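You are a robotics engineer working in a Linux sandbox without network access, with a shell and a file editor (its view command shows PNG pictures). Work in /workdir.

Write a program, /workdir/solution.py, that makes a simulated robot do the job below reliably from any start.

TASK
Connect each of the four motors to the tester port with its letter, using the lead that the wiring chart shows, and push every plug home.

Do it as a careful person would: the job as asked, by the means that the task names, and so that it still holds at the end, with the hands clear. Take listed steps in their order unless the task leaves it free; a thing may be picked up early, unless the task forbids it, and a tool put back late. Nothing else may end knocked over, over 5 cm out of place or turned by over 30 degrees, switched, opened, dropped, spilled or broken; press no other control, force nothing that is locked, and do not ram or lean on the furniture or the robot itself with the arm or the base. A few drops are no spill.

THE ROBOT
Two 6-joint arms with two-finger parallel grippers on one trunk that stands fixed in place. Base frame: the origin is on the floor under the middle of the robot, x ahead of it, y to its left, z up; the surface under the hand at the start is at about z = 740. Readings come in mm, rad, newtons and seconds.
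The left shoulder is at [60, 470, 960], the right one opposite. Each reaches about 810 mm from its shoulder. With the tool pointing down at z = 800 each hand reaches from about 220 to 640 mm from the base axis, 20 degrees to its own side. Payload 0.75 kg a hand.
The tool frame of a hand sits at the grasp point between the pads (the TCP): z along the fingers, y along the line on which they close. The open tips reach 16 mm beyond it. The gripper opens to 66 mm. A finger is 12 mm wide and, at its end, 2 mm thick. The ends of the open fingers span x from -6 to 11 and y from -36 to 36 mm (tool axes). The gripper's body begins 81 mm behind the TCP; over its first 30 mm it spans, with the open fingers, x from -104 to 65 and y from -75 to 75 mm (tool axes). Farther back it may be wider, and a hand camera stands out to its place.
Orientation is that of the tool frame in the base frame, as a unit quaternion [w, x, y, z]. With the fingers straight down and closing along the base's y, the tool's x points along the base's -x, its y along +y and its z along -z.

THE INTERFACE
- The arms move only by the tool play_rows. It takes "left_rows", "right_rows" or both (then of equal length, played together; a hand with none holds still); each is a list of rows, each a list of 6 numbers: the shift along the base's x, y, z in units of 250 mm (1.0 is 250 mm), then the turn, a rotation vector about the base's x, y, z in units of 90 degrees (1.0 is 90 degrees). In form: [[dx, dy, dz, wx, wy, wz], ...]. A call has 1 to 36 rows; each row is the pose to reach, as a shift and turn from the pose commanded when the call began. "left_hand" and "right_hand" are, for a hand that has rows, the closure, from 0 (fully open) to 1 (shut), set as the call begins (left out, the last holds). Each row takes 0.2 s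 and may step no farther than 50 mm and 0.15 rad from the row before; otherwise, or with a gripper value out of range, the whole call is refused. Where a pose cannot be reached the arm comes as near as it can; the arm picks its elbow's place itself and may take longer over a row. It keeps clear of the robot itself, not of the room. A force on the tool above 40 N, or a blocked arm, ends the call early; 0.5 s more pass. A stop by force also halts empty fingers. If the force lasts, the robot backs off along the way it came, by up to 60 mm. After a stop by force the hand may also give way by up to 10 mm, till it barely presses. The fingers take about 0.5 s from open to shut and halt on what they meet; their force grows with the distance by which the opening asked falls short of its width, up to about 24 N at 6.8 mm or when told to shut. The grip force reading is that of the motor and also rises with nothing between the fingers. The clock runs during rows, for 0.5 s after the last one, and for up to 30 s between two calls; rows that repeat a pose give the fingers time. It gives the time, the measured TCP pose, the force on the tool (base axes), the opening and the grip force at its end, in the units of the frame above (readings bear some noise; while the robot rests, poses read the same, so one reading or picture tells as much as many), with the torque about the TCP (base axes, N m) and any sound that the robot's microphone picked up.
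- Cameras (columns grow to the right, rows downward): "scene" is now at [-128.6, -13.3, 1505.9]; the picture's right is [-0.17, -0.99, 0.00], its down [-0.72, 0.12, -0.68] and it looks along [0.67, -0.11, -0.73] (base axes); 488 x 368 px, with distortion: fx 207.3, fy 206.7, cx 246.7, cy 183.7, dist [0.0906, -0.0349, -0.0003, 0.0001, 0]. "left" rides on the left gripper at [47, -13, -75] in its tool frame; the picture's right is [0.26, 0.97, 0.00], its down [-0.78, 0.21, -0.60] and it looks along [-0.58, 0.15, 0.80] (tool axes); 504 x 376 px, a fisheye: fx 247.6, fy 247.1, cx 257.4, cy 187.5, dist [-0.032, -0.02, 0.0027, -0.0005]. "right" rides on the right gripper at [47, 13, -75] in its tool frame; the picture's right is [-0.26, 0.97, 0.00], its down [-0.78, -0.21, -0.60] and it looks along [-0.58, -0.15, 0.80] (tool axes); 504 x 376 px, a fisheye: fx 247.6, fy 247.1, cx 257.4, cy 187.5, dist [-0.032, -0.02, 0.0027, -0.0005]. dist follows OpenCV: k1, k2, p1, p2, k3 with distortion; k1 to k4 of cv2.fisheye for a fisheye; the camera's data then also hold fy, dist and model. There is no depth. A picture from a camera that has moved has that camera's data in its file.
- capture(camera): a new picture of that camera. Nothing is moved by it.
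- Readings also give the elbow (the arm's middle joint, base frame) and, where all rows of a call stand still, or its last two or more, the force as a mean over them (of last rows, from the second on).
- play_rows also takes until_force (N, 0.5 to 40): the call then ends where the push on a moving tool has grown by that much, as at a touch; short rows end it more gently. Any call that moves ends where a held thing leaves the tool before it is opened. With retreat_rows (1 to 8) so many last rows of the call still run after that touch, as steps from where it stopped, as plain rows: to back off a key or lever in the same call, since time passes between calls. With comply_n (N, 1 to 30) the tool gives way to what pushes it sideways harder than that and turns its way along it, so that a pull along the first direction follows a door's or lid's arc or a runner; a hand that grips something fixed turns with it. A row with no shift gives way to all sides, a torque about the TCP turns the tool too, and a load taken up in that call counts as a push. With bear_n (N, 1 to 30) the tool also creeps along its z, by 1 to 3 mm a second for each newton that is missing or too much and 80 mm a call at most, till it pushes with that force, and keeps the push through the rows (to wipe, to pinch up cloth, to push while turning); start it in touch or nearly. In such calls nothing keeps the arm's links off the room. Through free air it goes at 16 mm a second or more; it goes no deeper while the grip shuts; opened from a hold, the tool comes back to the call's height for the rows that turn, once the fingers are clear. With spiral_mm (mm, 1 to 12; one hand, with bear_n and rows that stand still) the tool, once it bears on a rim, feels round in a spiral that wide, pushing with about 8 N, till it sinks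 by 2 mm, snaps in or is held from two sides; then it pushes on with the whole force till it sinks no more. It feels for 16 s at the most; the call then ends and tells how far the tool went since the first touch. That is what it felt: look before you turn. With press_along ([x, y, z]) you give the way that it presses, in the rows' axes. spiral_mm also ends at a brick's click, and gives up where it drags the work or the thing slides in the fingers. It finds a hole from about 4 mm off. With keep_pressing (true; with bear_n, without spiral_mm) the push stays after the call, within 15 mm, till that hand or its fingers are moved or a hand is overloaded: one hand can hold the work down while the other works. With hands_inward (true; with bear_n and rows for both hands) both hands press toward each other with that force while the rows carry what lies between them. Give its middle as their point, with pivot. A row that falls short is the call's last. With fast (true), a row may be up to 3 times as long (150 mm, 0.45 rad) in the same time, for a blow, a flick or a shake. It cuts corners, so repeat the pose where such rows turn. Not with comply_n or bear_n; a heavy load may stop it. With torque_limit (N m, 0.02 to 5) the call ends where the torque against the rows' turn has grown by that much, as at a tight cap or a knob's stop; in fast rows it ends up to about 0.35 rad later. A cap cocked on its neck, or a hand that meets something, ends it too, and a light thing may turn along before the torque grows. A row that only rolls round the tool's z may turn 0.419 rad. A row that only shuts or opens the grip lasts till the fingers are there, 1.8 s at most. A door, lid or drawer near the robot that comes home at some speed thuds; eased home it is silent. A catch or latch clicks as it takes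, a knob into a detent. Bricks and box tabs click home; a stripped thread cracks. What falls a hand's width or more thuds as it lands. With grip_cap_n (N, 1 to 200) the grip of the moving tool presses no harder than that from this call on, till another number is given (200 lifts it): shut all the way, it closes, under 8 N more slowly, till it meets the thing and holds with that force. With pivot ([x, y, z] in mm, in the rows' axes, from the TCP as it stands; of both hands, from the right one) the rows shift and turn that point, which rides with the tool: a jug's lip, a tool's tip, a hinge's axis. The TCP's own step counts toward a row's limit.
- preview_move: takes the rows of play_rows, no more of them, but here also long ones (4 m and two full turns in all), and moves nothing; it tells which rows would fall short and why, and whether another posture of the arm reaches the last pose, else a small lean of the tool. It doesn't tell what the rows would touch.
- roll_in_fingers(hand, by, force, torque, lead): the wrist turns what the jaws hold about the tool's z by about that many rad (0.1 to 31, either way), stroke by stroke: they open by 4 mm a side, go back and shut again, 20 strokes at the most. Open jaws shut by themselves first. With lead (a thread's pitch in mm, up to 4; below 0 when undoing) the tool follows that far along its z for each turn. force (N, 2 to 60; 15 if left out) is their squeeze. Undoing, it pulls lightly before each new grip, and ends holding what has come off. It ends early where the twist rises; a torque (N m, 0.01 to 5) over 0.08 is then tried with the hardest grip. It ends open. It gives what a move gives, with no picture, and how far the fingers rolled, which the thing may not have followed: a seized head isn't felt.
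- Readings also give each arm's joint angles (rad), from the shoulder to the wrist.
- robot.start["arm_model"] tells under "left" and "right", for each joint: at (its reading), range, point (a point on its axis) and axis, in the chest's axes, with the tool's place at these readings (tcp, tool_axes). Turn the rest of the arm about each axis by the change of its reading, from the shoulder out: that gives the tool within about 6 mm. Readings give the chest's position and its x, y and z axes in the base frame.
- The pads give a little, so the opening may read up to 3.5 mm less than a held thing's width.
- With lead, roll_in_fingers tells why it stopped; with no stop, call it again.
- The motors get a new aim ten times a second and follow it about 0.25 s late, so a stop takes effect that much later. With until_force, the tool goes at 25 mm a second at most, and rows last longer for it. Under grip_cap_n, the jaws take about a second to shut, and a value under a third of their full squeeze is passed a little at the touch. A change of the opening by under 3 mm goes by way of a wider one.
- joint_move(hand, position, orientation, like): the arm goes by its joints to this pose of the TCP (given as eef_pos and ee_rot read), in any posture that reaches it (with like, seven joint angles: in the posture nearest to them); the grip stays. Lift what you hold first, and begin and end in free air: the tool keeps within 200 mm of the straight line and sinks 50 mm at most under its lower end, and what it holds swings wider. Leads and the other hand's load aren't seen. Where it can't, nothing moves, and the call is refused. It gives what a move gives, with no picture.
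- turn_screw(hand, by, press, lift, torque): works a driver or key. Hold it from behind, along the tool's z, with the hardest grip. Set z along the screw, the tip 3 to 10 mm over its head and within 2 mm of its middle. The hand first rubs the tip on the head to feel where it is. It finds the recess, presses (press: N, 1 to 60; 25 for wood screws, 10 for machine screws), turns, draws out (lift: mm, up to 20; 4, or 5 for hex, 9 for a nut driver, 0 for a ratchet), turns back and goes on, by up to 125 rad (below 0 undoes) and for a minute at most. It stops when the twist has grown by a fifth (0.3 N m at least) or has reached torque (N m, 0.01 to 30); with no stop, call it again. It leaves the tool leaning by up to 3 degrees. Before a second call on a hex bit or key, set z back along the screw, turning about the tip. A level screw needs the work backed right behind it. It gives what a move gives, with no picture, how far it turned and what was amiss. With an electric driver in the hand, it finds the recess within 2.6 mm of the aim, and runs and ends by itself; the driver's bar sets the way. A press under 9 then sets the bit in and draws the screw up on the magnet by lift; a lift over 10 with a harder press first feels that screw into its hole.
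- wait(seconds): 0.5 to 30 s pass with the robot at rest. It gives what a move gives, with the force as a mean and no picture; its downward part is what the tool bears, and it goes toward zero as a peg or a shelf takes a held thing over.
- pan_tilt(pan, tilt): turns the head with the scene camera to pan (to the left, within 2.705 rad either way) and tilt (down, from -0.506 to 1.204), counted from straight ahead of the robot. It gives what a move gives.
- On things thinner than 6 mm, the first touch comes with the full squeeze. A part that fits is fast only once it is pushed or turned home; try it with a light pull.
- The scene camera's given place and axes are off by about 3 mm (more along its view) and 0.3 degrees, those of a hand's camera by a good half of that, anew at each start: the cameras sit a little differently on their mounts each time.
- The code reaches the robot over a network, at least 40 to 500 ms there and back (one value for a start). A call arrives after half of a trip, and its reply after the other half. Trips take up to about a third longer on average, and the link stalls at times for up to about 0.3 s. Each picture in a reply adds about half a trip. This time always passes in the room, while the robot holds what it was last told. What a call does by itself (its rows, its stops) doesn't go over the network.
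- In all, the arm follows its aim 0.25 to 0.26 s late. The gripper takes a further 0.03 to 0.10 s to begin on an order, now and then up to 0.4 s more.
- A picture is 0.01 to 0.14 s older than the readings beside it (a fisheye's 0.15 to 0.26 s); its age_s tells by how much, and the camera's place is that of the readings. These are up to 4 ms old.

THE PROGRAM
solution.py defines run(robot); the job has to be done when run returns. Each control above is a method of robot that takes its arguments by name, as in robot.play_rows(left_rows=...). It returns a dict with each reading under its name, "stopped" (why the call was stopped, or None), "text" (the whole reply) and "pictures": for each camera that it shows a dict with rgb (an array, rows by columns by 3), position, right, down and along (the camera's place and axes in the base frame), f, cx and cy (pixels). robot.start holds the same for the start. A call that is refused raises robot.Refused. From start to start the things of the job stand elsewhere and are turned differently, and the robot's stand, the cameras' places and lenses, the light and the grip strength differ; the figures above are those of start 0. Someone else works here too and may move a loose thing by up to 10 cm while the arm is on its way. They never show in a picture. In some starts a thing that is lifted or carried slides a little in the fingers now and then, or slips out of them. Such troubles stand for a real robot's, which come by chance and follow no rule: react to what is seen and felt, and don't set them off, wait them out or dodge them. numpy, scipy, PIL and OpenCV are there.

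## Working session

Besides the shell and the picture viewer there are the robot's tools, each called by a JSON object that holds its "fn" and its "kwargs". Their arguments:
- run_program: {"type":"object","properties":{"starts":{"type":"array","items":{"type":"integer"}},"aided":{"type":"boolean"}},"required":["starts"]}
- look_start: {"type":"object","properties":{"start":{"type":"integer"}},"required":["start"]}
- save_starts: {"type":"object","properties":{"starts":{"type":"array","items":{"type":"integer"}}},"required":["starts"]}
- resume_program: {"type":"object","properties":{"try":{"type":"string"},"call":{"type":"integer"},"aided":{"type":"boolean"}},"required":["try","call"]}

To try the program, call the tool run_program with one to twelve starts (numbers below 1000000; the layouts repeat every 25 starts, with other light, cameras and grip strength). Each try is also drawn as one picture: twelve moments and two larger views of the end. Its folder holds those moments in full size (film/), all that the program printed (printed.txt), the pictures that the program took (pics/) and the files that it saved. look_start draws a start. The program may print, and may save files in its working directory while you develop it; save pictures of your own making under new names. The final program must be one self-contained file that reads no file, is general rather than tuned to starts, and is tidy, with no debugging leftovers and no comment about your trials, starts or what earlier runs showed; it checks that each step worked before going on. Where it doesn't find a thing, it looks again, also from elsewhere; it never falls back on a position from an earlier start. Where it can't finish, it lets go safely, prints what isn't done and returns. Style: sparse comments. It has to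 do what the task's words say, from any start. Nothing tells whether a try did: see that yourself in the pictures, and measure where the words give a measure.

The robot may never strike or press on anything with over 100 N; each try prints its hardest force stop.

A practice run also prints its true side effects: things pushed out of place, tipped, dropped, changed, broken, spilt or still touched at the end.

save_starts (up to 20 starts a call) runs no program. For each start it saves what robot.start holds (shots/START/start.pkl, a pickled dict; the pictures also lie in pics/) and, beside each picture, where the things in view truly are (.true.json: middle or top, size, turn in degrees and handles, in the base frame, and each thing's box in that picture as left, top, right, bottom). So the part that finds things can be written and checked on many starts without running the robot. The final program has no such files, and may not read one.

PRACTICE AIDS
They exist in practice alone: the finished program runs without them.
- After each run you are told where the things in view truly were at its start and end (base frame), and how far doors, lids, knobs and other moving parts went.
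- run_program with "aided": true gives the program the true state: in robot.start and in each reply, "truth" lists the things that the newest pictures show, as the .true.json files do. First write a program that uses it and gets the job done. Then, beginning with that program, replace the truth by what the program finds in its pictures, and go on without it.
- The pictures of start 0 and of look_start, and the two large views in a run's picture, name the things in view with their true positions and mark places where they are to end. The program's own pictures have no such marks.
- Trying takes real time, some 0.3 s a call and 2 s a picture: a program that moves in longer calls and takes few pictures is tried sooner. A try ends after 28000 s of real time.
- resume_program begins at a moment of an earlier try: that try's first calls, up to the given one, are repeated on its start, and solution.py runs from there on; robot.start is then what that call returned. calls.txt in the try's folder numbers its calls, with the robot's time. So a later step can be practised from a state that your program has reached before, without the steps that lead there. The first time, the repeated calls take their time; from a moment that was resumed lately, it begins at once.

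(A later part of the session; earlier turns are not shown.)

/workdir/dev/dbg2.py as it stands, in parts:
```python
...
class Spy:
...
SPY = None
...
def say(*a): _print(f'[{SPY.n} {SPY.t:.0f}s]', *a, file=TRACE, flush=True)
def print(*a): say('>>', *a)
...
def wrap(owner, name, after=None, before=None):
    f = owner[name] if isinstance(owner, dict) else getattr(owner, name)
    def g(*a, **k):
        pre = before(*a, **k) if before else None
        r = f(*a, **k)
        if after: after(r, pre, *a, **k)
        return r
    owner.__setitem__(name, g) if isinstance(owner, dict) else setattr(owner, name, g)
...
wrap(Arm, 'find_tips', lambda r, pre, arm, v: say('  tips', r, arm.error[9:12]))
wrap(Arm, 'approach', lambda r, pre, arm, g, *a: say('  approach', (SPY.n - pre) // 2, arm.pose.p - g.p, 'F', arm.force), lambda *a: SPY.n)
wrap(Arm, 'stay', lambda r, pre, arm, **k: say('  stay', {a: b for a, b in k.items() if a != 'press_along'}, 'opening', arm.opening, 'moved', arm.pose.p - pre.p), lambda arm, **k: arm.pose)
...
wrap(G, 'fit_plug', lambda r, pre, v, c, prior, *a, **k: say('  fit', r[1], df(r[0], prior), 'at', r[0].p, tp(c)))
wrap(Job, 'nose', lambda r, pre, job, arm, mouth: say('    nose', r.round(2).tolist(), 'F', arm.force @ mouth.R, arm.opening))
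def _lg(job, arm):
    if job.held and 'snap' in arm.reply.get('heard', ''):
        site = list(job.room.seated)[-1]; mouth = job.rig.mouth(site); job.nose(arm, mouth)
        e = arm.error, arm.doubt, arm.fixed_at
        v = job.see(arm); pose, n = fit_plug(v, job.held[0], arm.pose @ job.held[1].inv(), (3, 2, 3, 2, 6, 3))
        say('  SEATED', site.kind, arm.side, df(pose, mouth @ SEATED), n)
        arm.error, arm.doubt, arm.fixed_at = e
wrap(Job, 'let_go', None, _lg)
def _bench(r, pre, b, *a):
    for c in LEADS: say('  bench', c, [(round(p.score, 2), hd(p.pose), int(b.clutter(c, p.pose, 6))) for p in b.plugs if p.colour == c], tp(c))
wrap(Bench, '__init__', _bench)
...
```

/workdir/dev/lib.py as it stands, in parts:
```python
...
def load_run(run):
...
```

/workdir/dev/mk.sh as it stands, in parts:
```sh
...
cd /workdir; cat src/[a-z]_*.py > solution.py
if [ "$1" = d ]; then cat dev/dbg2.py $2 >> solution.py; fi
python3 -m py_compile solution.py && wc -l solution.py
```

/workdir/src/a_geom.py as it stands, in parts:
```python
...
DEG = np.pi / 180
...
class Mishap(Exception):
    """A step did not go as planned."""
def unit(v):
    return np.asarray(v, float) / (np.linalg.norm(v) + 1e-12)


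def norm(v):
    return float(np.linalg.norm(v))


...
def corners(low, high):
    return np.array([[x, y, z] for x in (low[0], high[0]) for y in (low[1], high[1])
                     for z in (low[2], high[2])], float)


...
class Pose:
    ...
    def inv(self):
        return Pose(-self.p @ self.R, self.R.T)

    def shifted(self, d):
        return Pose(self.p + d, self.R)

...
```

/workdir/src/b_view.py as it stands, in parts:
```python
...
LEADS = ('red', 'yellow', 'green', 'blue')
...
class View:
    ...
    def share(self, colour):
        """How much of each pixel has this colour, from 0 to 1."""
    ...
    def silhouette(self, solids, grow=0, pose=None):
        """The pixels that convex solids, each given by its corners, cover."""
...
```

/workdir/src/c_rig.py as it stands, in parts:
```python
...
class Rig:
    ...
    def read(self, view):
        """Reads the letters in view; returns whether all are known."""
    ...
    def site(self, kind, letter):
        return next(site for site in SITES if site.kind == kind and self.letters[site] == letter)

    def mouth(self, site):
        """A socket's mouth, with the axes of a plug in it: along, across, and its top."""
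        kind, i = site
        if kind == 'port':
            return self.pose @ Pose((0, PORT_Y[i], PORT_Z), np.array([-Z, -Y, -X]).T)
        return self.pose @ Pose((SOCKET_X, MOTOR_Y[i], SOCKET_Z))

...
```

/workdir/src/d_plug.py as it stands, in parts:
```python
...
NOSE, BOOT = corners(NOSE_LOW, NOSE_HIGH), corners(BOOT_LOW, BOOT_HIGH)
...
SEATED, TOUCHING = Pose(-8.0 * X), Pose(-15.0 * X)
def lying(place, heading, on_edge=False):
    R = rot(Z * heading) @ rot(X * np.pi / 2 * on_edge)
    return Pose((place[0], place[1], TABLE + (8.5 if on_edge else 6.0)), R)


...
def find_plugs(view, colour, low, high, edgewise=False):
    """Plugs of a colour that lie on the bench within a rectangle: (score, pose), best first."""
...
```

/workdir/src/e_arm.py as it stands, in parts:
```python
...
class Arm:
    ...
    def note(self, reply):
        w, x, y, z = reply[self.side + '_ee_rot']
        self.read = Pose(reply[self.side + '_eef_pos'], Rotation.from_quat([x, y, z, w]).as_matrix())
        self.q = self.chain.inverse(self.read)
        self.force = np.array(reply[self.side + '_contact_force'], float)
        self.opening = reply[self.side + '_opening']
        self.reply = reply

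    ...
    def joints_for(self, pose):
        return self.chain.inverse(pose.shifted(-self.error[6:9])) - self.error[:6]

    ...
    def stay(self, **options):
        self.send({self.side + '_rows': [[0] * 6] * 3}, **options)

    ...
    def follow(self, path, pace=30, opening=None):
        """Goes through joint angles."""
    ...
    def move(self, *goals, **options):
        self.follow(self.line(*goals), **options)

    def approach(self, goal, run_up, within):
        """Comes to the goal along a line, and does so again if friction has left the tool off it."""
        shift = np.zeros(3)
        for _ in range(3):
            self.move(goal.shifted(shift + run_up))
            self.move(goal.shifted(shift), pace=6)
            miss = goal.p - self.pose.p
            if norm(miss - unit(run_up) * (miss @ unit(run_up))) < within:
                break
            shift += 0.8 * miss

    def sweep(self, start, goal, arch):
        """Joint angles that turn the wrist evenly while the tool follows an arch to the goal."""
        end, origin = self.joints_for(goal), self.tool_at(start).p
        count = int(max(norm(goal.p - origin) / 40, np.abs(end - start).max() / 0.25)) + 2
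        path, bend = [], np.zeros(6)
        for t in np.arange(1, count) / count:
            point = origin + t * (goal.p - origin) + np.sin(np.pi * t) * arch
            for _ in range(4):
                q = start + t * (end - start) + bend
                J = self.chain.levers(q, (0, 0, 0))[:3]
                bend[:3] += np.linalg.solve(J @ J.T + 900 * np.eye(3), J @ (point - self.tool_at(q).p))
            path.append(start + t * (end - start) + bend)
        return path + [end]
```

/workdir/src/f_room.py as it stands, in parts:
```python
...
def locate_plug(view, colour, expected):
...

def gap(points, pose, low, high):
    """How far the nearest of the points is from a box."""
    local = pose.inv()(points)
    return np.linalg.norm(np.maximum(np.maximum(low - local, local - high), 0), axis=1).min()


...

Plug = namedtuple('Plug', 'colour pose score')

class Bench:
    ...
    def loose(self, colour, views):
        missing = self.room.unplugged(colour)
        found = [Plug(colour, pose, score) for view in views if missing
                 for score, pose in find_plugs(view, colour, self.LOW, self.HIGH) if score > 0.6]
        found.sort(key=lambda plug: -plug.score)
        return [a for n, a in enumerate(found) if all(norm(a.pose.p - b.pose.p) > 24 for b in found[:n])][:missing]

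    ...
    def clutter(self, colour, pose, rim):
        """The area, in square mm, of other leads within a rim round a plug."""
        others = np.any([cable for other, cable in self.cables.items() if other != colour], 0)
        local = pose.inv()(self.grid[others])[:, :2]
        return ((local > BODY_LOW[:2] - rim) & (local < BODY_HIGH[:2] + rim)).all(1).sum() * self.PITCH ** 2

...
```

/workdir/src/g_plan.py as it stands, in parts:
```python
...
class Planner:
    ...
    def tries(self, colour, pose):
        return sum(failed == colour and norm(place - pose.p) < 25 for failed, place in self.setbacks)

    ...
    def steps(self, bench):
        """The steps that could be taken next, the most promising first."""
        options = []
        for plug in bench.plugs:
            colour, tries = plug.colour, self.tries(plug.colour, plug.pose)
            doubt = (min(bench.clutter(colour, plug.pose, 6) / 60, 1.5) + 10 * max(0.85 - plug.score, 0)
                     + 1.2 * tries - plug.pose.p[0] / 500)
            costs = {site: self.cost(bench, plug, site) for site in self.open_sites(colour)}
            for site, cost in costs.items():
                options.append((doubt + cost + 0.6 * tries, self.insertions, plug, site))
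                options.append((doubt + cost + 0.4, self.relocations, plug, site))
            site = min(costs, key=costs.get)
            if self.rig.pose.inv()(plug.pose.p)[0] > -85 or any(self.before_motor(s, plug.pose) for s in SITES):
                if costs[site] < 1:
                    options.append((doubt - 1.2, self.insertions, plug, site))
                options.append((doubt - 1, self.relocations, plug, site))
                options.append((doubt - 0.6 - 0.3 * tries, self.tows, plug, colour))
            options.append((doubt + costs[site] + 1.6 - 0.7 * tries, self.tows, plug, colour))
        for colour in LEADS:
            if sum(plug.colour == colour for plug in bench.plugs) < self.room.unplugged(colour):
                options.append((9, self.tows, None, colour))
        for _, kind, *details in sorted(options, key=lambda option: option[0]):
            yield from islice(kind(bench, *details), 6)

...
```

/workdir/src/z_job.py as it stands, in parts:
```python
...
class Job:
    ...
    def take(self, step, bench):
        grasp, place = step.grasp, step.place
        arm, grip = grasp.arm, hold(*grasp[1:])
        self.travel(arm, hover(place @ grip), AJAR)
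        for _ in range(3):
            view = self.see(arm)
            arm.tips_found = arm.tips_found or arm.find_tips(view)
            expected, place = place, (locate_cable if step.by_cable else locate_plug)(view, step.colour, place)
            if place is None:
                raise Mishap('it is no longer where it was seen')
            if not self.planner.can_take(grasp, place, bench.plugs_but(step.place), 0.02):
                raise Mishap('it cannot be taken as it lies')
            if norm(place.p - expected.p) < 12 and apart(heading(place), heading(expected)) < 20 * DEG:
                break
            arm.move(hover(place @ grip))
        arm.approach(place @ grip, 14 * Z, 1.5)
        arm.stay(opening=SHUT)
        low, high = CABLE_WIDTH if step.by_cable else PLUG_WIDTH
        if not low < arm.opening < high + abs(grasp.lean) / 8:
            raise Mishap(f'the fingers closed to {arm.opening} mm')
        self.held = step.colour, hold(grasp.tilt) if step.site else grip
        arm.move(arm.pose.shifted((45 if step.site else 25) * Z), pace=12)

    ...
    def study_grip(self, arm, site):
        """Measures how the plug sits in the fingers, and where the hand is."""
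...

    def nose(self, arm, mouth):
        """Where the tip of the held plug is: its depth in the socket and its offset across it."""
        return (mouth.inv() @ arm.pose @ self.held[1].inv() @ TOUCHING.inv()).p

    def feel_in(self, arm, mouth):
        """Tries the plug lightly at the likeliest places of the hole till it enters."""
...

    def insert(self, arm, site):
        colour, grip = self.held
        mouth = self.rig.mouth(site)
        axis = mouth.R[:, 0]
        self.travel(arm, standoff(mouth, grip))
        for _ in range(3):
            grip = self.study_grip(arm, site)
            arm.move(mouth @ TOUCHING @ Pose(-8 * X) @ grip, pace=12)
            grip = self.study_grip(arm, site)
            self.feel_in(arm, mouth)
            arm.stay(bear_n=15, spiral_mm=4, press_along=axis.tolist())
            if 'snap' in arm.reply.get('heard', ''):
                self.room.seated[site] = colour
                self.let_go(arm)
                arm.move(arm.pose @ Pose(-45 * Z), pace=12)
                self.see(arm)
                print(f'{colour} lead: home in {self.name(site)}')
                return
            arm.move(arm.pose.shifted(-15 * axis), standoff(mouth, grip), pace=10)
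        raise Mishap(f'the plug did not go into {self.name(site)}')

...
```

View /workdir/v/m.png

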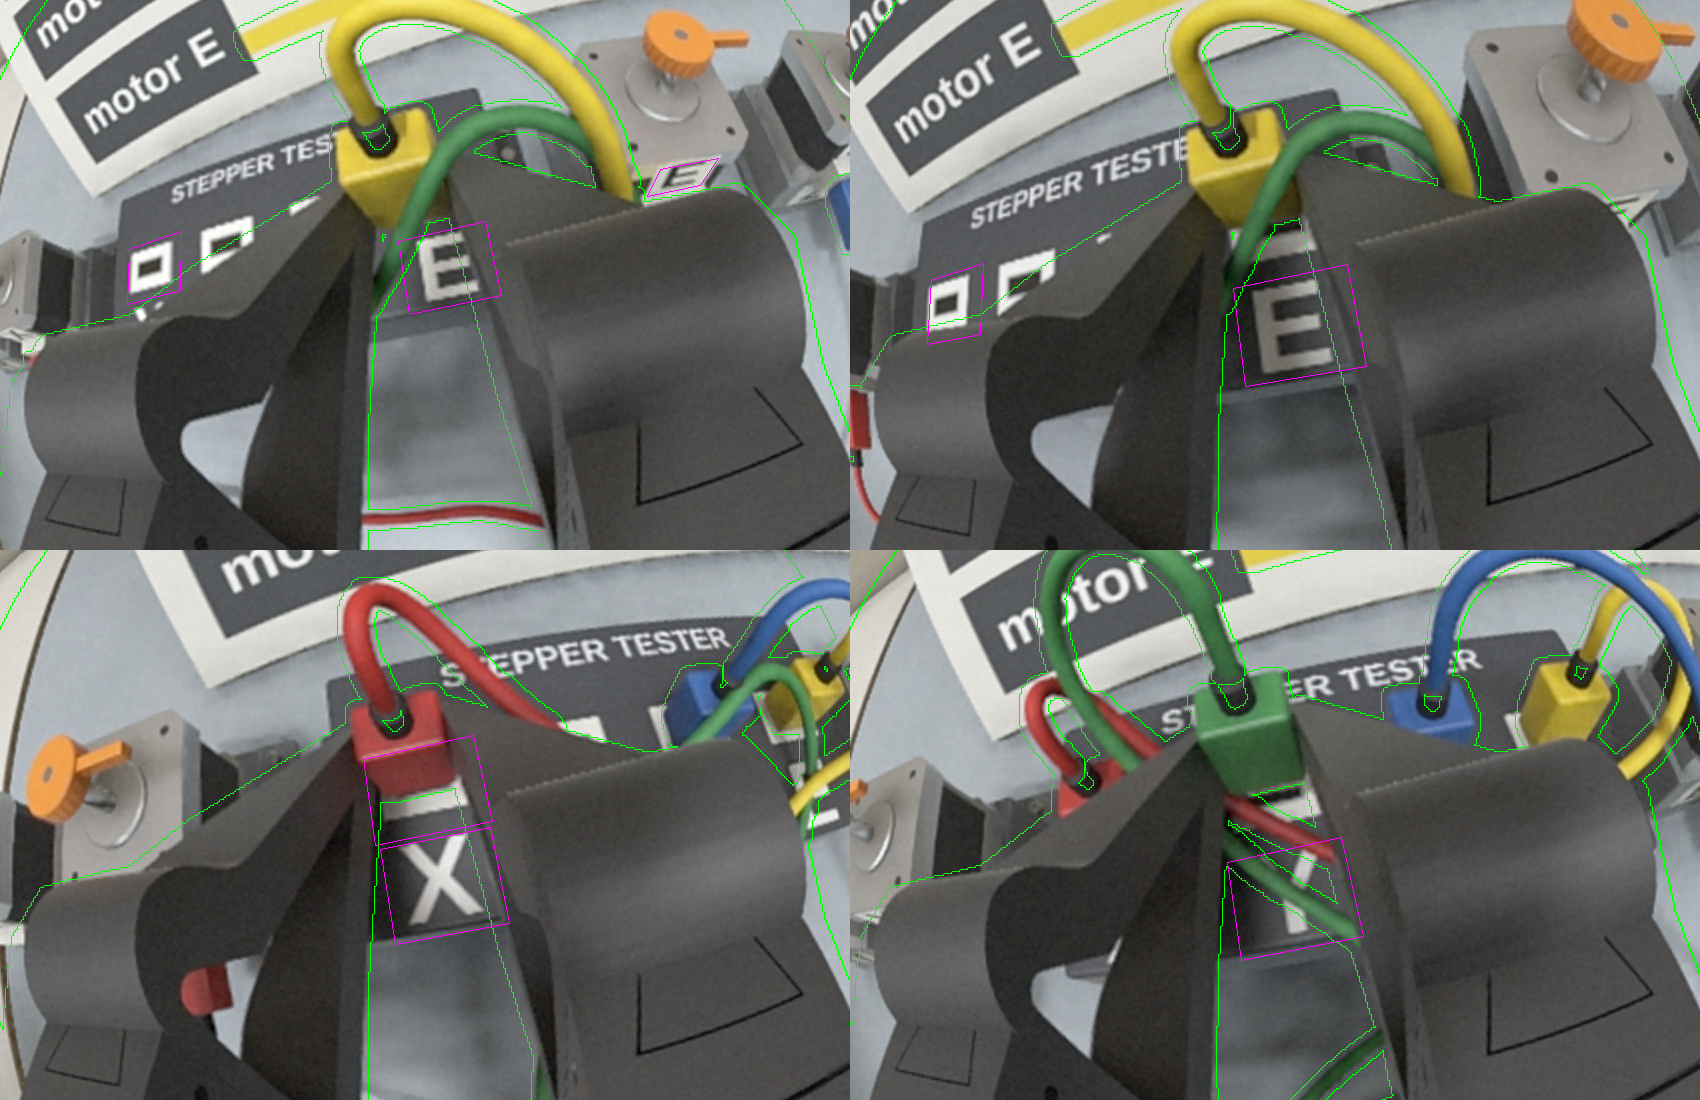

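```bash
cd /workdir; python3 - <<'E'
p='src/e_arm.py'; s=open(p).read()
old=s[s.index("    def approach(self"):s.index("    def sweep(self")]
s=s.replace(old,'''    def approach(self, goal, run_up, within):
        """Comes to the goal with every joint in motion, and does so again if friction has left the tool off it."""
        q, trim = self.joints_for(goal), np.zeros(6)
        back = self.joints_for(goal.shifted(run_up)) - q
        back = np.sign(back) * np.maximum(np.abs(back), self.FRICTION / within)
        for _ in range(5):
            self.follow([q + trim + back], 12)
            self.follow([q + trim], 4)
            miss = goal.p - self.pose.p
            if norm(miss - unit(run_up) * (miss @ unit(run_up))) < within:
                break
            trim += 0.8 * (q - self.q)

''')
open(p,'w').write(s)

p='src/f_room.py'; s=open(p).read()
s=s.replace('''def gap(points''','''def crowding(view, colour, pose):
    """The area, in square mm, of other leads that seem to lie where the fingers will take a plug."""
    zone = view.silhouette([pose(corners((-14, -13, -5), (7, 13, 6)))]) & view.clear
    others = sum(view.share(other)[zone] for other in LEADS if other != colour)
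    return (others > 0.4).sum() * (norm(pose.p - view.pose.p) / view.f[0]) ** 2


def gap(points''')
s=s.replace("'colour pose score')","'colour pose score crowding')")
s=s.replace("""        found = [Plug(colour, pose, score) for view in views if missing
                 for score, pose in find_plugs(view, colour, self.LOW, self.HIGH) if score > 0.6]""",
"""        found = [Plug(colour, pose, score, crowding(view, colour, pose)) for view in views if missing
                 for score, pose in find_plugs(view, colour, self.LOW, self.HIGH) if score > 0.6]""")
open(p,'w').write(s)

p='src/g_plan.py'; s=open(p).read()
s=s.replace("min(bench.clutter(colour, plug.pose, 6) / 60, 1.5)","min(plug.crowding / 30, 2.5)")
open(p,'w').write(s)

p='src/z_job.py'; s=open(p).read()
old=s[s.index("    def nose(self"):s.index("    def insert(self")]
s=s.replace(old,'')
s=s.replace('''        for _ in range(3):
            grip = self.study_grip(arm, site)
            arm.move(mouth @ TOUCHING @ Pose(-8 * X) @ grip, pace=12)
            grip = self.study_grip(arm, site)
            self.feel_in(arm, mouth)
            arm.stay(bear_n=15, spiral_mm=4, press_along=axis.tolist())
''','''        for spiral in (4, 6, 4, 7):
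            grip = self.study_grip(arm, site)
            arm.move(mouth @ TOUCHING @ Pose(-8 * X) @ grip, pace=12)
            grip = self.study_grip(arm, site)
            arm.approach(mouth @ TOUCHING @ Pose(-2.5 * X) @ grip, -9 * axis, 0.45)
            arm.stay(bear_n=15, spiral_mm=spiral, press_along=axis.tolist())
''')
s=s.replace('''        arm.approach(place @ grip, 14 * Z, 1.5)
''','''        if not step.by_cable and crowding(view, step.colour, place) > 20 * (1 + self.planner.tries(step.colour, place)) ** 1.5:
            raise Mishap('another lead lies against its plug')
        arm.approach(place @ grip, 14 * Z, 1.5)
''')
open(p,'w').write(s)

p='dev/dbg2.py'; s=open(p).read()
s=s.replace("wrap(Job, 'nose', lambda r, pre, job, arm, mouth: say('    nose', r.round(2).tolist(), 'F', arm.force @ mouth.R, arm.opening))\n","")
s=s.replace("job.nose(arm, mouth)","say('  NOSE', site.kind, arm.side, (mouth.inv() @ arm.pose @ job.held[1].inv() @ TOUCHING.inv()).p)")
s=s.replace("int(b.clutter(c, p.pose, 6))","int(p.crowding)")
s=s.replace("def _bench(","wrap(G, 'crowding', lambda r, pre, v, c, p: norm(p.p - v.pose.p) < 190 and say('  crowding', int(r)))\ndef _bench(")
s=s.replace("wrap(Arm, 'approach', lambda r, pre, arm, g, *a: say('  approach', (SPY.n - pre) // 2, arm.pose.p - g.p, 'F', arm.force), lambda *a: SPY.n)",
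"""def _ap(r, pre, arm, g, run_up, w):
    q = arm.joints_for(g); u = unit(run_up); out = []
    for name, kw, rep in LOG[pre + 2::2]:
        a = Arm.__new__(Arm); a.side, a.chain, a.error = arm.side, arm.chain, arm.error; a.note(rep); m = a.pose.p - g.p
        out.append(round(norm(m - u * (m @ u)), 1))
    say('  approach', out, arm.pose.p - g.p, 'F', arm.force)
wrap(Arm, 'approach', _ap, lambda *a: SPY.n)""")
open(p,'w').write(s)
E
cat > dev/t20.py <<'E'
exec(open('/workdir/dev/lib.py').read())
import re
for run in sys.argv[1:]:
    LOG,views,S,rig=load_run(run); lines=open(f'runs/{run}/trace.txt').read().split('\n')
    for i,l in enumerate(lines):
        m=re.match(r'\[(\d+) .*STEP (\w+) +\[(.*?)\]',l)
        if m:
            n=int(m[1]); c=m[2]; x,y,z,h=eval(m[3]); v=views[min(k for k in views if k>n)]
            p=locate_plug(v,c,lying((x,y),h*DEG)); sv=[views[k] for k in sorted(k for k in views if k<=n)[-2:]]
            print(run,v.n,c,int(crowding(v,c,p)),[int(crowding(w,c,lying((x,y),h*DEG))) for w in sv],end=' | ')
E
python3 dev/t20.py 023_start12 023_start2; dev/mk.sh d
```

```text
023_start12 29 green 0 [0, 0] | 023_start12 87 yellow 0 [0, 0] | 023_start12 138 red 0 [0, 0] | 023_start12 198 blue 0 [0, 0] | 023_start12 296 yellow 95 [5, 0] | 023_start12 354 blue 0 [0, 0] | 023_start12 408 red 0 [0, 0] | 023_start12 461 green 0 [0, 0] | 023_start12 478 green 0 [0, 0] | 023_start12 492 green 0 [0, 0] | 023_start2 29 green 0 [0, 0] | 023_start2 71 green 6 [28, 6] | 023_start2 90 yellow 0 [0, 0] | 023_start2 150 blue 0 [0, 0] | 023_start2 210 red 0 [0, 0] | 023_start2 264 yellow 0 [0, 0] | 023_start2 319 blue 0 [0, 0] | 023_start2 415 red 0 [0, 0] | 023_start2 433 red 0 [0, 0] | 023_start2 451 red 0 [0, 0] | 023_start2 469 red 0 [0, 0] | 023_start2 524 green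 0 [0, 0] | 1516 solution.py
```

{"fn": "run_program", "kwargs": {"starts": [0,1,3,4,5,6,7,8], "aided": true}}

```text
start 0: the program ran to its end; ended at 1589 s after 758 calls; force stops 2, the hardest at 40 N; side effects: none; picture: runs/024_start0/film.png
truly, at the start (base frame, mm): blue motor lead middle [275.0, 10.0, 743.0]; blue motor plug middle [258.0, 201.0, 746.0], turned 5.0 degrees; blue motor plug middle [292.0, -182.0, 746.0], turned -175.0 degrees; red motor lead middle [359.0, 33.0, 743.0]; red motor plug middle [376.0, 224.0, 746.0], turned -5.0 degrees; red motor plug middle [342.0, -158.0, 746.0], turned 175.0 degrees; yellow motor lead middle [394.0, -132.0, 743.0]; yellow motor plug middle [368.0, 58.0, 746.0], turned 8.0 degrees; yellow motor plug middle [420.0, -322.0, 746.0], turned -172.0 degrees; green motor lead middle [447.0, -46.0, 744.0]; green motor plug middle [499.0, 138.0, 746.0], turned -14.0 degrees; green motor plug middle [382.0, -226.0, 746.0], turned 156.0 degrees; control board middle [455.0, -435.0, 750.0], turned -93.0 degrees; fan bridge middle [305.0, -470.0, 750.0], turned -87.0 degrees; wiring chart middle [720.0, -5.0, 873.0], turned -96.0 degrees; towel tray middle [440.0, 455.0, 752.0], turned -90.0 degrees
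truly, at the end (base frame, mm): blue motor lead middle [378.0, -187.0, 755.0]; blue motor plug middle [284.0, -206.0, 749.0], turned 104.0 degrees; blue motor plug middle [505.0, -220.0, 779.0], turned -90.0 degrees; red motor lead middle [442.0, -49.0, 778.0]; red motor plug middle [305.0, -166.0, 747.0], turned 102.0 degrees; red motor plug middle [539.0, 47.0, 784.0], turned 91.0 degrees; yellow motor lead middle [463.0, -135.0, 762.0]; yellow motor plug middle [508.0, -101.0, 776.0], turned -87.0 degrees; yellow motor plug middle [502.0, -142.0, 778.0], turned -71.0 degrees; green motor lead middle [377.0, -164.0, 765.0]; green motor plug middle [509.0, -113.0, 784.0], turned 102.0 degrees; green motor plug middle [392.0, -141.0, 751.0], turned -129.0 degrees; fan bridge middle [305.0, -470.0, 750.0], turned -87.0 degrees; control board middle [455.0, -435.0, 750.0], turned -93.0 degrees; towel tray middle [440.0, 455.0, 752.0], turned -90.0 degrees

start 1: the program ran to its end; ended at 1700 s after 729 calls; force stops 1, the hardest at 44 N; side effects: none; picture: runs/024_start1/film.png
truly, at the start (base frame, mm): blue motor lead middle [407.0, 47.0, 743.0]; blue motor plug middle [458.0, 232.0, 746.0], turned -15.0 degrees; blue motor plug middle [357.0, -138.0, 746.0], turned 164.0 degrees; red motor lead middle [343.0, 130.0, 743.0]; red motor plug middle [349.0, 322.0, 746.0], turned -2.0 degrees; red motor plug middle [337.0, -62.0, 746.0], turned 178.0 degrees; yellow motor lead middle [429.0, 53.0, 744.0]; yellow motor plug middle [391.0, 239.0, 746.0], turned 3.0 degrees; yellow motor plug middle [472.0, -132.0, 746.0], turned -176.0 degrees; green motor lead middle [478.0, 106.0, 743.0]; green motor plug middle [469.0, 297.0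, 746.0], turned 6.0 degrees; green motor plug middle [484.0, -86.0, 746.0], turned -178.0 degrees; towel tray middle [440.0, 555.0, 752.0], turned -90.0 degrees; fan bridge middle [305.0, -370.0, 750.0], turned -87.0 degrees
truly, at the end (base frame, mm): blue motor lead middle [409.0, -7.0, 753.0]; blue motor plug middle [424.0, 23.0, 752.0], turned 104.0 degrees; blue motor plug middle [505.0, -120.0, 779.0], turned -90.0 degrees; red motor lead middle [349.0, 80.0, 745.0]; red motor plug middle [382.0, 118.0, 746.0], turned 161.0 degrees; red motor plug middle [405.0, -52.0, 749.0], turned 99.0 degrees; yellow motor lead middle [448.0, 23.0, 777.0]; yellow motor plug middle [539.0, 33.0, 785.0], turned 90.0 degrees; yellow motor plug middle [505.0, -38.0, 779.0], turned -90.0 degrees; green motor lead middle [405.0, 178.0, 751.0]; green motor plug middle [505.0, 300.0, 778.0], turned -90.0 degrees; green motor plug middle [380.0, -6.0, 749.0], turned 168.0 degrees; fan bridge middle [305.0, -370.0, 750.0], turned -87.0 degrees; control board middle [455.0, -335.0, 750.0], turned -93.0 degrees; towel tray middle [440.0, 555.0, 752.0], turned -90.0 degrees

start 3: the program ran to its end; ended at 1596 s after 760 calls; force stops 0; side effects: none; picture: runs/024_start3/film.png
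truly, at the start (base frame, mm): blue motor lead middle [279.0, -135.0, 743.0]; blue motor plug middle [297.0, 56.0, 746.0], turned -2.0 degrees; blue motor plug middle [246.0, -324.0, 746.0], turned 169.0 degrees; red motor lead middle [462.0, -47.0, 743.0]; red motor plug middle [448.0, 145.0, 746.0], turned 4.0 degrees; red motor plug middle [464.0, -238.0, 746.0], turned 178.0 degrees; yellow motor lead middle [347.0, -7.0, 743.0]; yellow motor plug middle [303.0, 180.0, 746.0], turned 13.0 degrees; yellow motor plug middle [390.0, -194.0, 746.0], turned -167.0 degrees; green motor lead middle [460.0, 28.0, 744.0]; green motor plug middle [488.0, 217.0, 746.0], turned -4.0 degrees; green motor plug middle [429.0, -161.0, 746.0], turned 174.0 degrees; control board middle [455.0, -435.0, 750.0], turned -93.0 degrees; fan bridge middle [305.0, -470.0, 750.0], turned -87.0 degrees
truly, at the end (base frame, mm): blue motor lead middle [474.0, -123.0, 795.0]; blue motor plug middle [540.0, -29.0, 784.0], turned 89.0 degrees; blue motor plug middle [505.0, -220.0, 779.0], turned -90.0 degrees; red motor lead middle [491.0, 136.0, 802.0]; red motor plug middle [540.0, 47.0, 784.0], turned 89.0 degrees; red motor plug middle [505.0, 118.0, 779.0], turned -90.0 degrees; yellow motor lead middle [469.0, -99.0, 782.0]; yellow motor plug middle [540.0, -67.0, 784.0], turned 90.0 degrees; yellow motor plug middle [505.0, -138.0, 779.0], turned -90.0 degrees; green motor lead middle [375.0, 152.0, 755.0]; green motor plug middle [505.0, 200.0, 779.0], turned -90.0 degrees; green motor plug middle [315.0, 55.0, 750.0], turned -127.0 degrees; fan bridge middle [305.0, -470.0, 750.0], turned -87.0 degrees; control board middle [455.0, -435.0, 750.0], turned -93.0 degrees; towel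 tray middle [440.0, 455.0, 752.0], turned -90.0 degrees

start 4: the program ran to its end; ended at 1368 s after 667 calls; force stops 0; side effects: none; picture: runs/024_start4/film.png
truly, at the start (base frame, mm): blue motor lead middle [302.0, -139.0, 743.0]; blue motor plug middle [364.0, 43.0, 746.0], turned -19.0 degrees; blue motor plug middle [239.0, -320.0, 746.0], turned 161.0 degrees; red motor lead middle [349.0, 32.0, 743.0]; red motor plug middle [349.0, 224.0, 746.0], turned 0.0 degrees; red motor plug middle [349.0, -160.0, 746.0], turned 180.0 degrees; yellow motor lead middle [383.0, -108.0, 744.0]; yellow motor plug middle [418.0, 80.0, 746.0], turned -14.0 degrees; yellow motor plug middle [360.0, -299.0, 746.0], turned 174.0 degrees; green motor lead middle [397.0, -38.0, 743.0]; green motor plug middle [368.0, 151.0, 746.0], turned 4.0 degrees; green motor plug middle [425.0, -228.0, 746.0], turned -174.0 degrees; towel tray middle [440.0, 455.0, 752.0], turned -90.0 degrees; fan bridge middle [305.0, -470.0, 750.0], turned -87.0 degrees; control board middle [455.0, -435.0, 750.0], turned -93.0 degrees
truly, at the end (base frame, mm): blue motor lead middle [516.0, -147.0, 784.0]; blue motor plug middle [540.0, -29.0, 784.0], turned 88.0 degrees; blue motor plug middle [505.0, -220.0, 779.0], turned -90.0 degrees; red motor lead middle [492.0, 42.0, 774.0]; red motor plug middle [427.0, 179.0, 746.0], turned -165.0 degrees; red motor plug middle [540.0, 47.0, 784.0], turned 89.0 degrees; yellow motor lead middle [487.0, -103.0, 785.0]; yellow motor plug middle [539.0, -67.0, 784.0], turned 89.0 degrees; yellow motor plug middle [505.0, -138.0, 779.0], turned -90.0 degrees; green motor lead middle [484.0, 109.0, 781.0]; green motor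 plug middle [505.0, 200.0, 779.0], turned -90.0 degrees; green motor plug middle [540.0, 9.0, 784.0], turned 90.0 degrees; fan bridge middle [305.0, -470.0, 750.0], turned -87.0 degrees; control board middle [455.0, -435.0, 750.0], turned -93.0 degrees; towel tray middle [440.0, 455.0, 752.0], turned -90.0 degrees

start 5: the program ran to its end; ended at 1254 s after 532 calls; force stops 0; side effects: none; picture: runs/024_start5/film.png
truly, at the start (base frame, mm): blue motor lead middle [261.0, -2.0, 743.0]; blue motor plug middle [259.0, 190.0, 746.0], turned 0.0 degrees; blue motor plug middle [262.0, -194.0, 746.0], turned -180.0 degrees; red motor lead middle [339.0, 15.0, 743.0]; red motor plug middle [326.0, 207.0, 746.0], turned 5.0 degrees; red motor plug middle [348.0, -176.0, 746.0], turned -178.0 degrees; yellow motor lead middle [371.0, -73.0, 743.0]; yellow motor plug middle [388.0, 118.0, 746.0], turned -5.0 degrees; yellow motor plug middle [354.0, -264.0, 746.0], turned 174.0 degrees; green motor lead middle [449.0, -84.0, 743.0]; green motor plug middle [479.0, 105.0, 746.0], turned -9.0 degrees; green motor plug middle [418.0, -274.0, 746.0], turned 171.0 degrees; wiring chart middle [713.0, -140.0, 873.0], turned -96.0 degrees
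truly, at the end (base frame, mm): blue motor lead middle [481.0, -99.0, 789.0]; blue motor plug middle [541.0, -30.0, 785.0], turned 89.0 degrees; blue motor plug middle [505.0, -220.0, 779.0], turned -91.0 degrees; red motor lead middle [484.0, 39.0, 790.0]; red motor plug middle [505.0, 118.0, 779.0], turned -89.0 degrees; red motor plug middle [540.0, 47.0, 784.0], turned 91.0 degrees; yellow motor lead middle [492.0, -62.0, 787.0]; yellow motor plug middle [540.0, -67.0, 784.0], turned 91.0 degrees; yellow motor plug middle [505.0, -138.0, 779.0], turned -91.0 degrees; green motor lead middle [477.0, 65.0, 784.0]; green motor plug middle [504.0, 198.0, 779.0], turned -82.0 degrees; green motor plug middle [540.0, 9.0, 785.0], turned 91.0 degrees; fan bridge middle [305.0, -470.0, 750.0], turned -87.0 degrees; control board middle [455.0, -435.0, 750.0], turned -93.0 degrees; towel tray middle [440.0, 455.0, 752.0], turned -90.0 degrees

start 6: the program ran to its end; ended at 1820 s after 715 calls; force stops 0; side effects: none; picture: runs/024_start6/film.png
truly, at the start (base frame, mm): blue motor lead middle [318.0, -53.0, 743.0]; blue motor plug middle [313.0, 139.0, 746.0], turned 2.0 degrees; blue motor plug middle [323.0, -245.0, 746.0], turned -178.0 degrees; red motor lead middle [471.0, -111.0, 743.0]; red motor plug middle [470.0, 81.0, 746.0], turned 1.0 degrees; red motor plug middle [472.0, -303.0, 746.0], turned -179.0 degrees; yellow motor lead middle [449.0, -55.0, 743.0]; yellow motor plug middle [458.0, 136.0, 746.0], turned -6.0 degrees; yellow motor plug middle [441.0, -247.0, 746.0], turned 177.0 degrees; green motor lead middle [490.0, -26.0, 743.0]; green motor plug middle [496.0, 165.0, 746.0], turned -2.0 degrees; green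 motor plug middle [484.0, -218.0, 746.0], turned 176.0 degrees; control board middle [455.0, -435.0, 750.0], turned -93.0 degrees; fan bridge middle [305.0, -470.0, 750.0], turned -87.0 degrees; towel tray middle [440.0, 455.0, 752.0], turned -90.0 degrees; wiring chart middle [719.0, -26.0, 873.0], turned -81.0 degrees
truly, at the end (base frame, mm): blue motor lead middle [471.0, -120.0, 794.0]; blue motor plug middle [540.0, -29.0, 784.0], turned 91.0 degrees; blue motor plug middle [505.0, -220.0, 779.0], turned -90.0 degrees; red motor lead middle [449.0, 87.0, 767.0]; red motor plug middle [363.0, 194.0, 746.0], turned 7.0 degrees; red motor plug middle [540.0, 47.0, 784.0], turned 89.0 degrees; yellow motor lead middle [477.0, -96.0, 780.0]; yellow motor plug middle [540.0, -66.0, 784.0], turned 90.0 degrees; yellow motor plug middle [505.0, -138.0, 779.0], turned -90.0 degrees; green motor lead middle [493.0, 102.0, 787.0]; green motor plug middle [505.0, 200.0, 779.0], turned -90.0 degrees; green motor plug middle [539.0, 9.0, 784.0], turned 91.0 degrees; fan bridge middle [305.0, -470.0, 750.0], turned -87.0 degrees; control board middle [455.0, -435.0, 750.0], turned -93.0 degrees; towel tray middle [440.0, 455.0, 752.0], turned -90.0 degrees

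start 7: the program ran to its end; ended at 1613 s after 686 calls; force stops 1, the hardest at 40 N; side effects: none; picture: runs/024_start7/film.png
truly, at the start (base frame, mm): blue motor lead middle [305.0, 2.0, 743.0]; blue motor plug middle [308.0, 194.0, 746.0], turned -1.0 degrees; blue motor plug middle [301.0, -190.0, 746.0], turned 179.0 degrees; red motor lead middle [366.0, 0.0, 743.0]; red motor plug middle [362.0, 193.0, 746.0], turned 1.0 degrees; red motor plug middle [370.0, -191.0, 746.0], turned -179.0 degrees; yellow motor lead middle [404.0, -110.0, 743.0]; yellow motor plug middle [408.0, 82.0, 746.0], turned -1.0 degrees; yellow motor plug middle [400.0, -302.0, 746.0], turned 179.0 degrees; green motor lead middle [475.0, -26.0, 743.0]; green motor plug middle [443.0, 163.0, 746.0], turned 10.0 degrees; green motor plug middle [507.0, -216.0, 746.0], turned -170.0 degrees; control board middle [455.0, -485.0, 750.0], turned -93.0 degrees; fan bridge middle [305.0, -520.0, 750.0], turned -87.0 degrees; wiring chart middle [721.0, -60.0, 873.0], turned -74.0 degrees
truly, at the end (base frame, mm): blue motor lead middle [471.0, -161.0, 774.0]; blue motor plug middle [540.0, -79.0, 784.0], turned 88.0 degrees; blue motor plug middle [505.0, -269.0, 779.0], turned -91.0 degrees; red motor lead middle [346.0, 38.0, 753.0]; red motor plug middle [505.0, 67.0, 779.0], turned -88.0 degrees; red motor plug middle [257.0, 51.0, 761.0], turned 68.0 degrees; yellow motor lead middle [466.0, -139.0, 773.0]; yellow motor plug middle [540.0, -117.0, 784.0], turned 89.0 degrees; yellow motor plug middle [505.0, -188.0, 779.0], turned -90.0 degrees; green motor lead middle [457.0, -75.0, 779.0]; green motor plug middle [371.0, 21.0, 753.0],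 turned -19.0 degrees; green motor plug middle [540.0, -41.0, 784.0], turned 90.0 degrees; towel tray middle [440.0, 405.0, 752.0], turned -90.0 degrees; fan bridge middle [305.0, -520.0, 750.0], turned -87.0 degrees; control board middle [455.0, -485.0, 750.0], turned -93.0 degrees

start 8: the program ran to its end; ended at 921 s after 430 calls; force stops 0; side effects: none; picture: runs/024_start8/film.png
truly, at the start (base frame, mm): blue motor lead middle [281.0, -62.0, 743.0]; blue motor plug middle [244.0, 126.0, 746.0], turned 11.0 degrees; blue motor plug middle [318.0, -250.0, 746.0], turned -169.0 degrees; red motor lead middle [325.0, 81.0, 743.0]; red motor plug middle [296.0, 271.0, 746.0], turned 9.0 degrees; red motor plug middle [354.0, -108.0, 746.0], turned -171.0 degrees; yellow motor lead middle [456.0, -18.0, 743.0]; yellow motor plug middle [409.0, 168.0, 746.0], turned 15.0 degrees; yellow motor plug middle [506.0, -203.0, 746.0], turned -162.0 degrees; green motor lead middle [470.0, 58.0, 743.0]; green motor plug middle [452.0, 249.0, 746.0], turned 6.0 degrees; green motor plug middle [492.0, -133.0, 746.0], turned -171.0 degrees; fan bridge middle [305.0, -420.0, 750.0], turned -87.0 degrees; control board middle [455.0, -385.0, 750.0], turned -93.0 degrees; towel tray middle [440.0, 505.0, 752.0], turned -90.0 degrees; wiring chart middle [701.0, -59.0, 873.0], turned -87.0 degrees
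truly, at the end (base frame, mm): blue motor lead middle [475.0, -49.0, 781.0]; blue motor plug middle [540.0, 21.0, 785.0], turned 91.0 degrees; blue motor plug middle [505.0, -170.0, 779.0], turned -90.0 degrees; red motor lead middle [488.0, 80.0, 776.0]; red motor plug middle [505.0, 168.0, 779.0], turned -90.0 degrees; red motor plug middle [540.0, 96.0, 784.0], turned 90.0 degrees; yellow motor lead middle [479.0, -23.0, 775.0]; yellow motor plug middle [539.0, -17.0, 784.0], turned 89.0 degrees; yellow motor plug middle [505.0, -88.0, 778.0], turned -91.0 degrees; green motor lead middle [465.0, 148.0, 832.0]; green motor plug middle [540.0, 59.0, 784.0], turned 88.0 degrees; green motor plug middle [505.0, 250.0, 779.0], turned -89.0 degrees; fan bridge middle [305.0, -420.0, 750.0], turned -87.0 degrees; control board middle [455.0, -385.0, 750.0], turned -93.0 degrees; towel tray middle [440.0, 505.0, 752.0], turned -90.0 degrees
```

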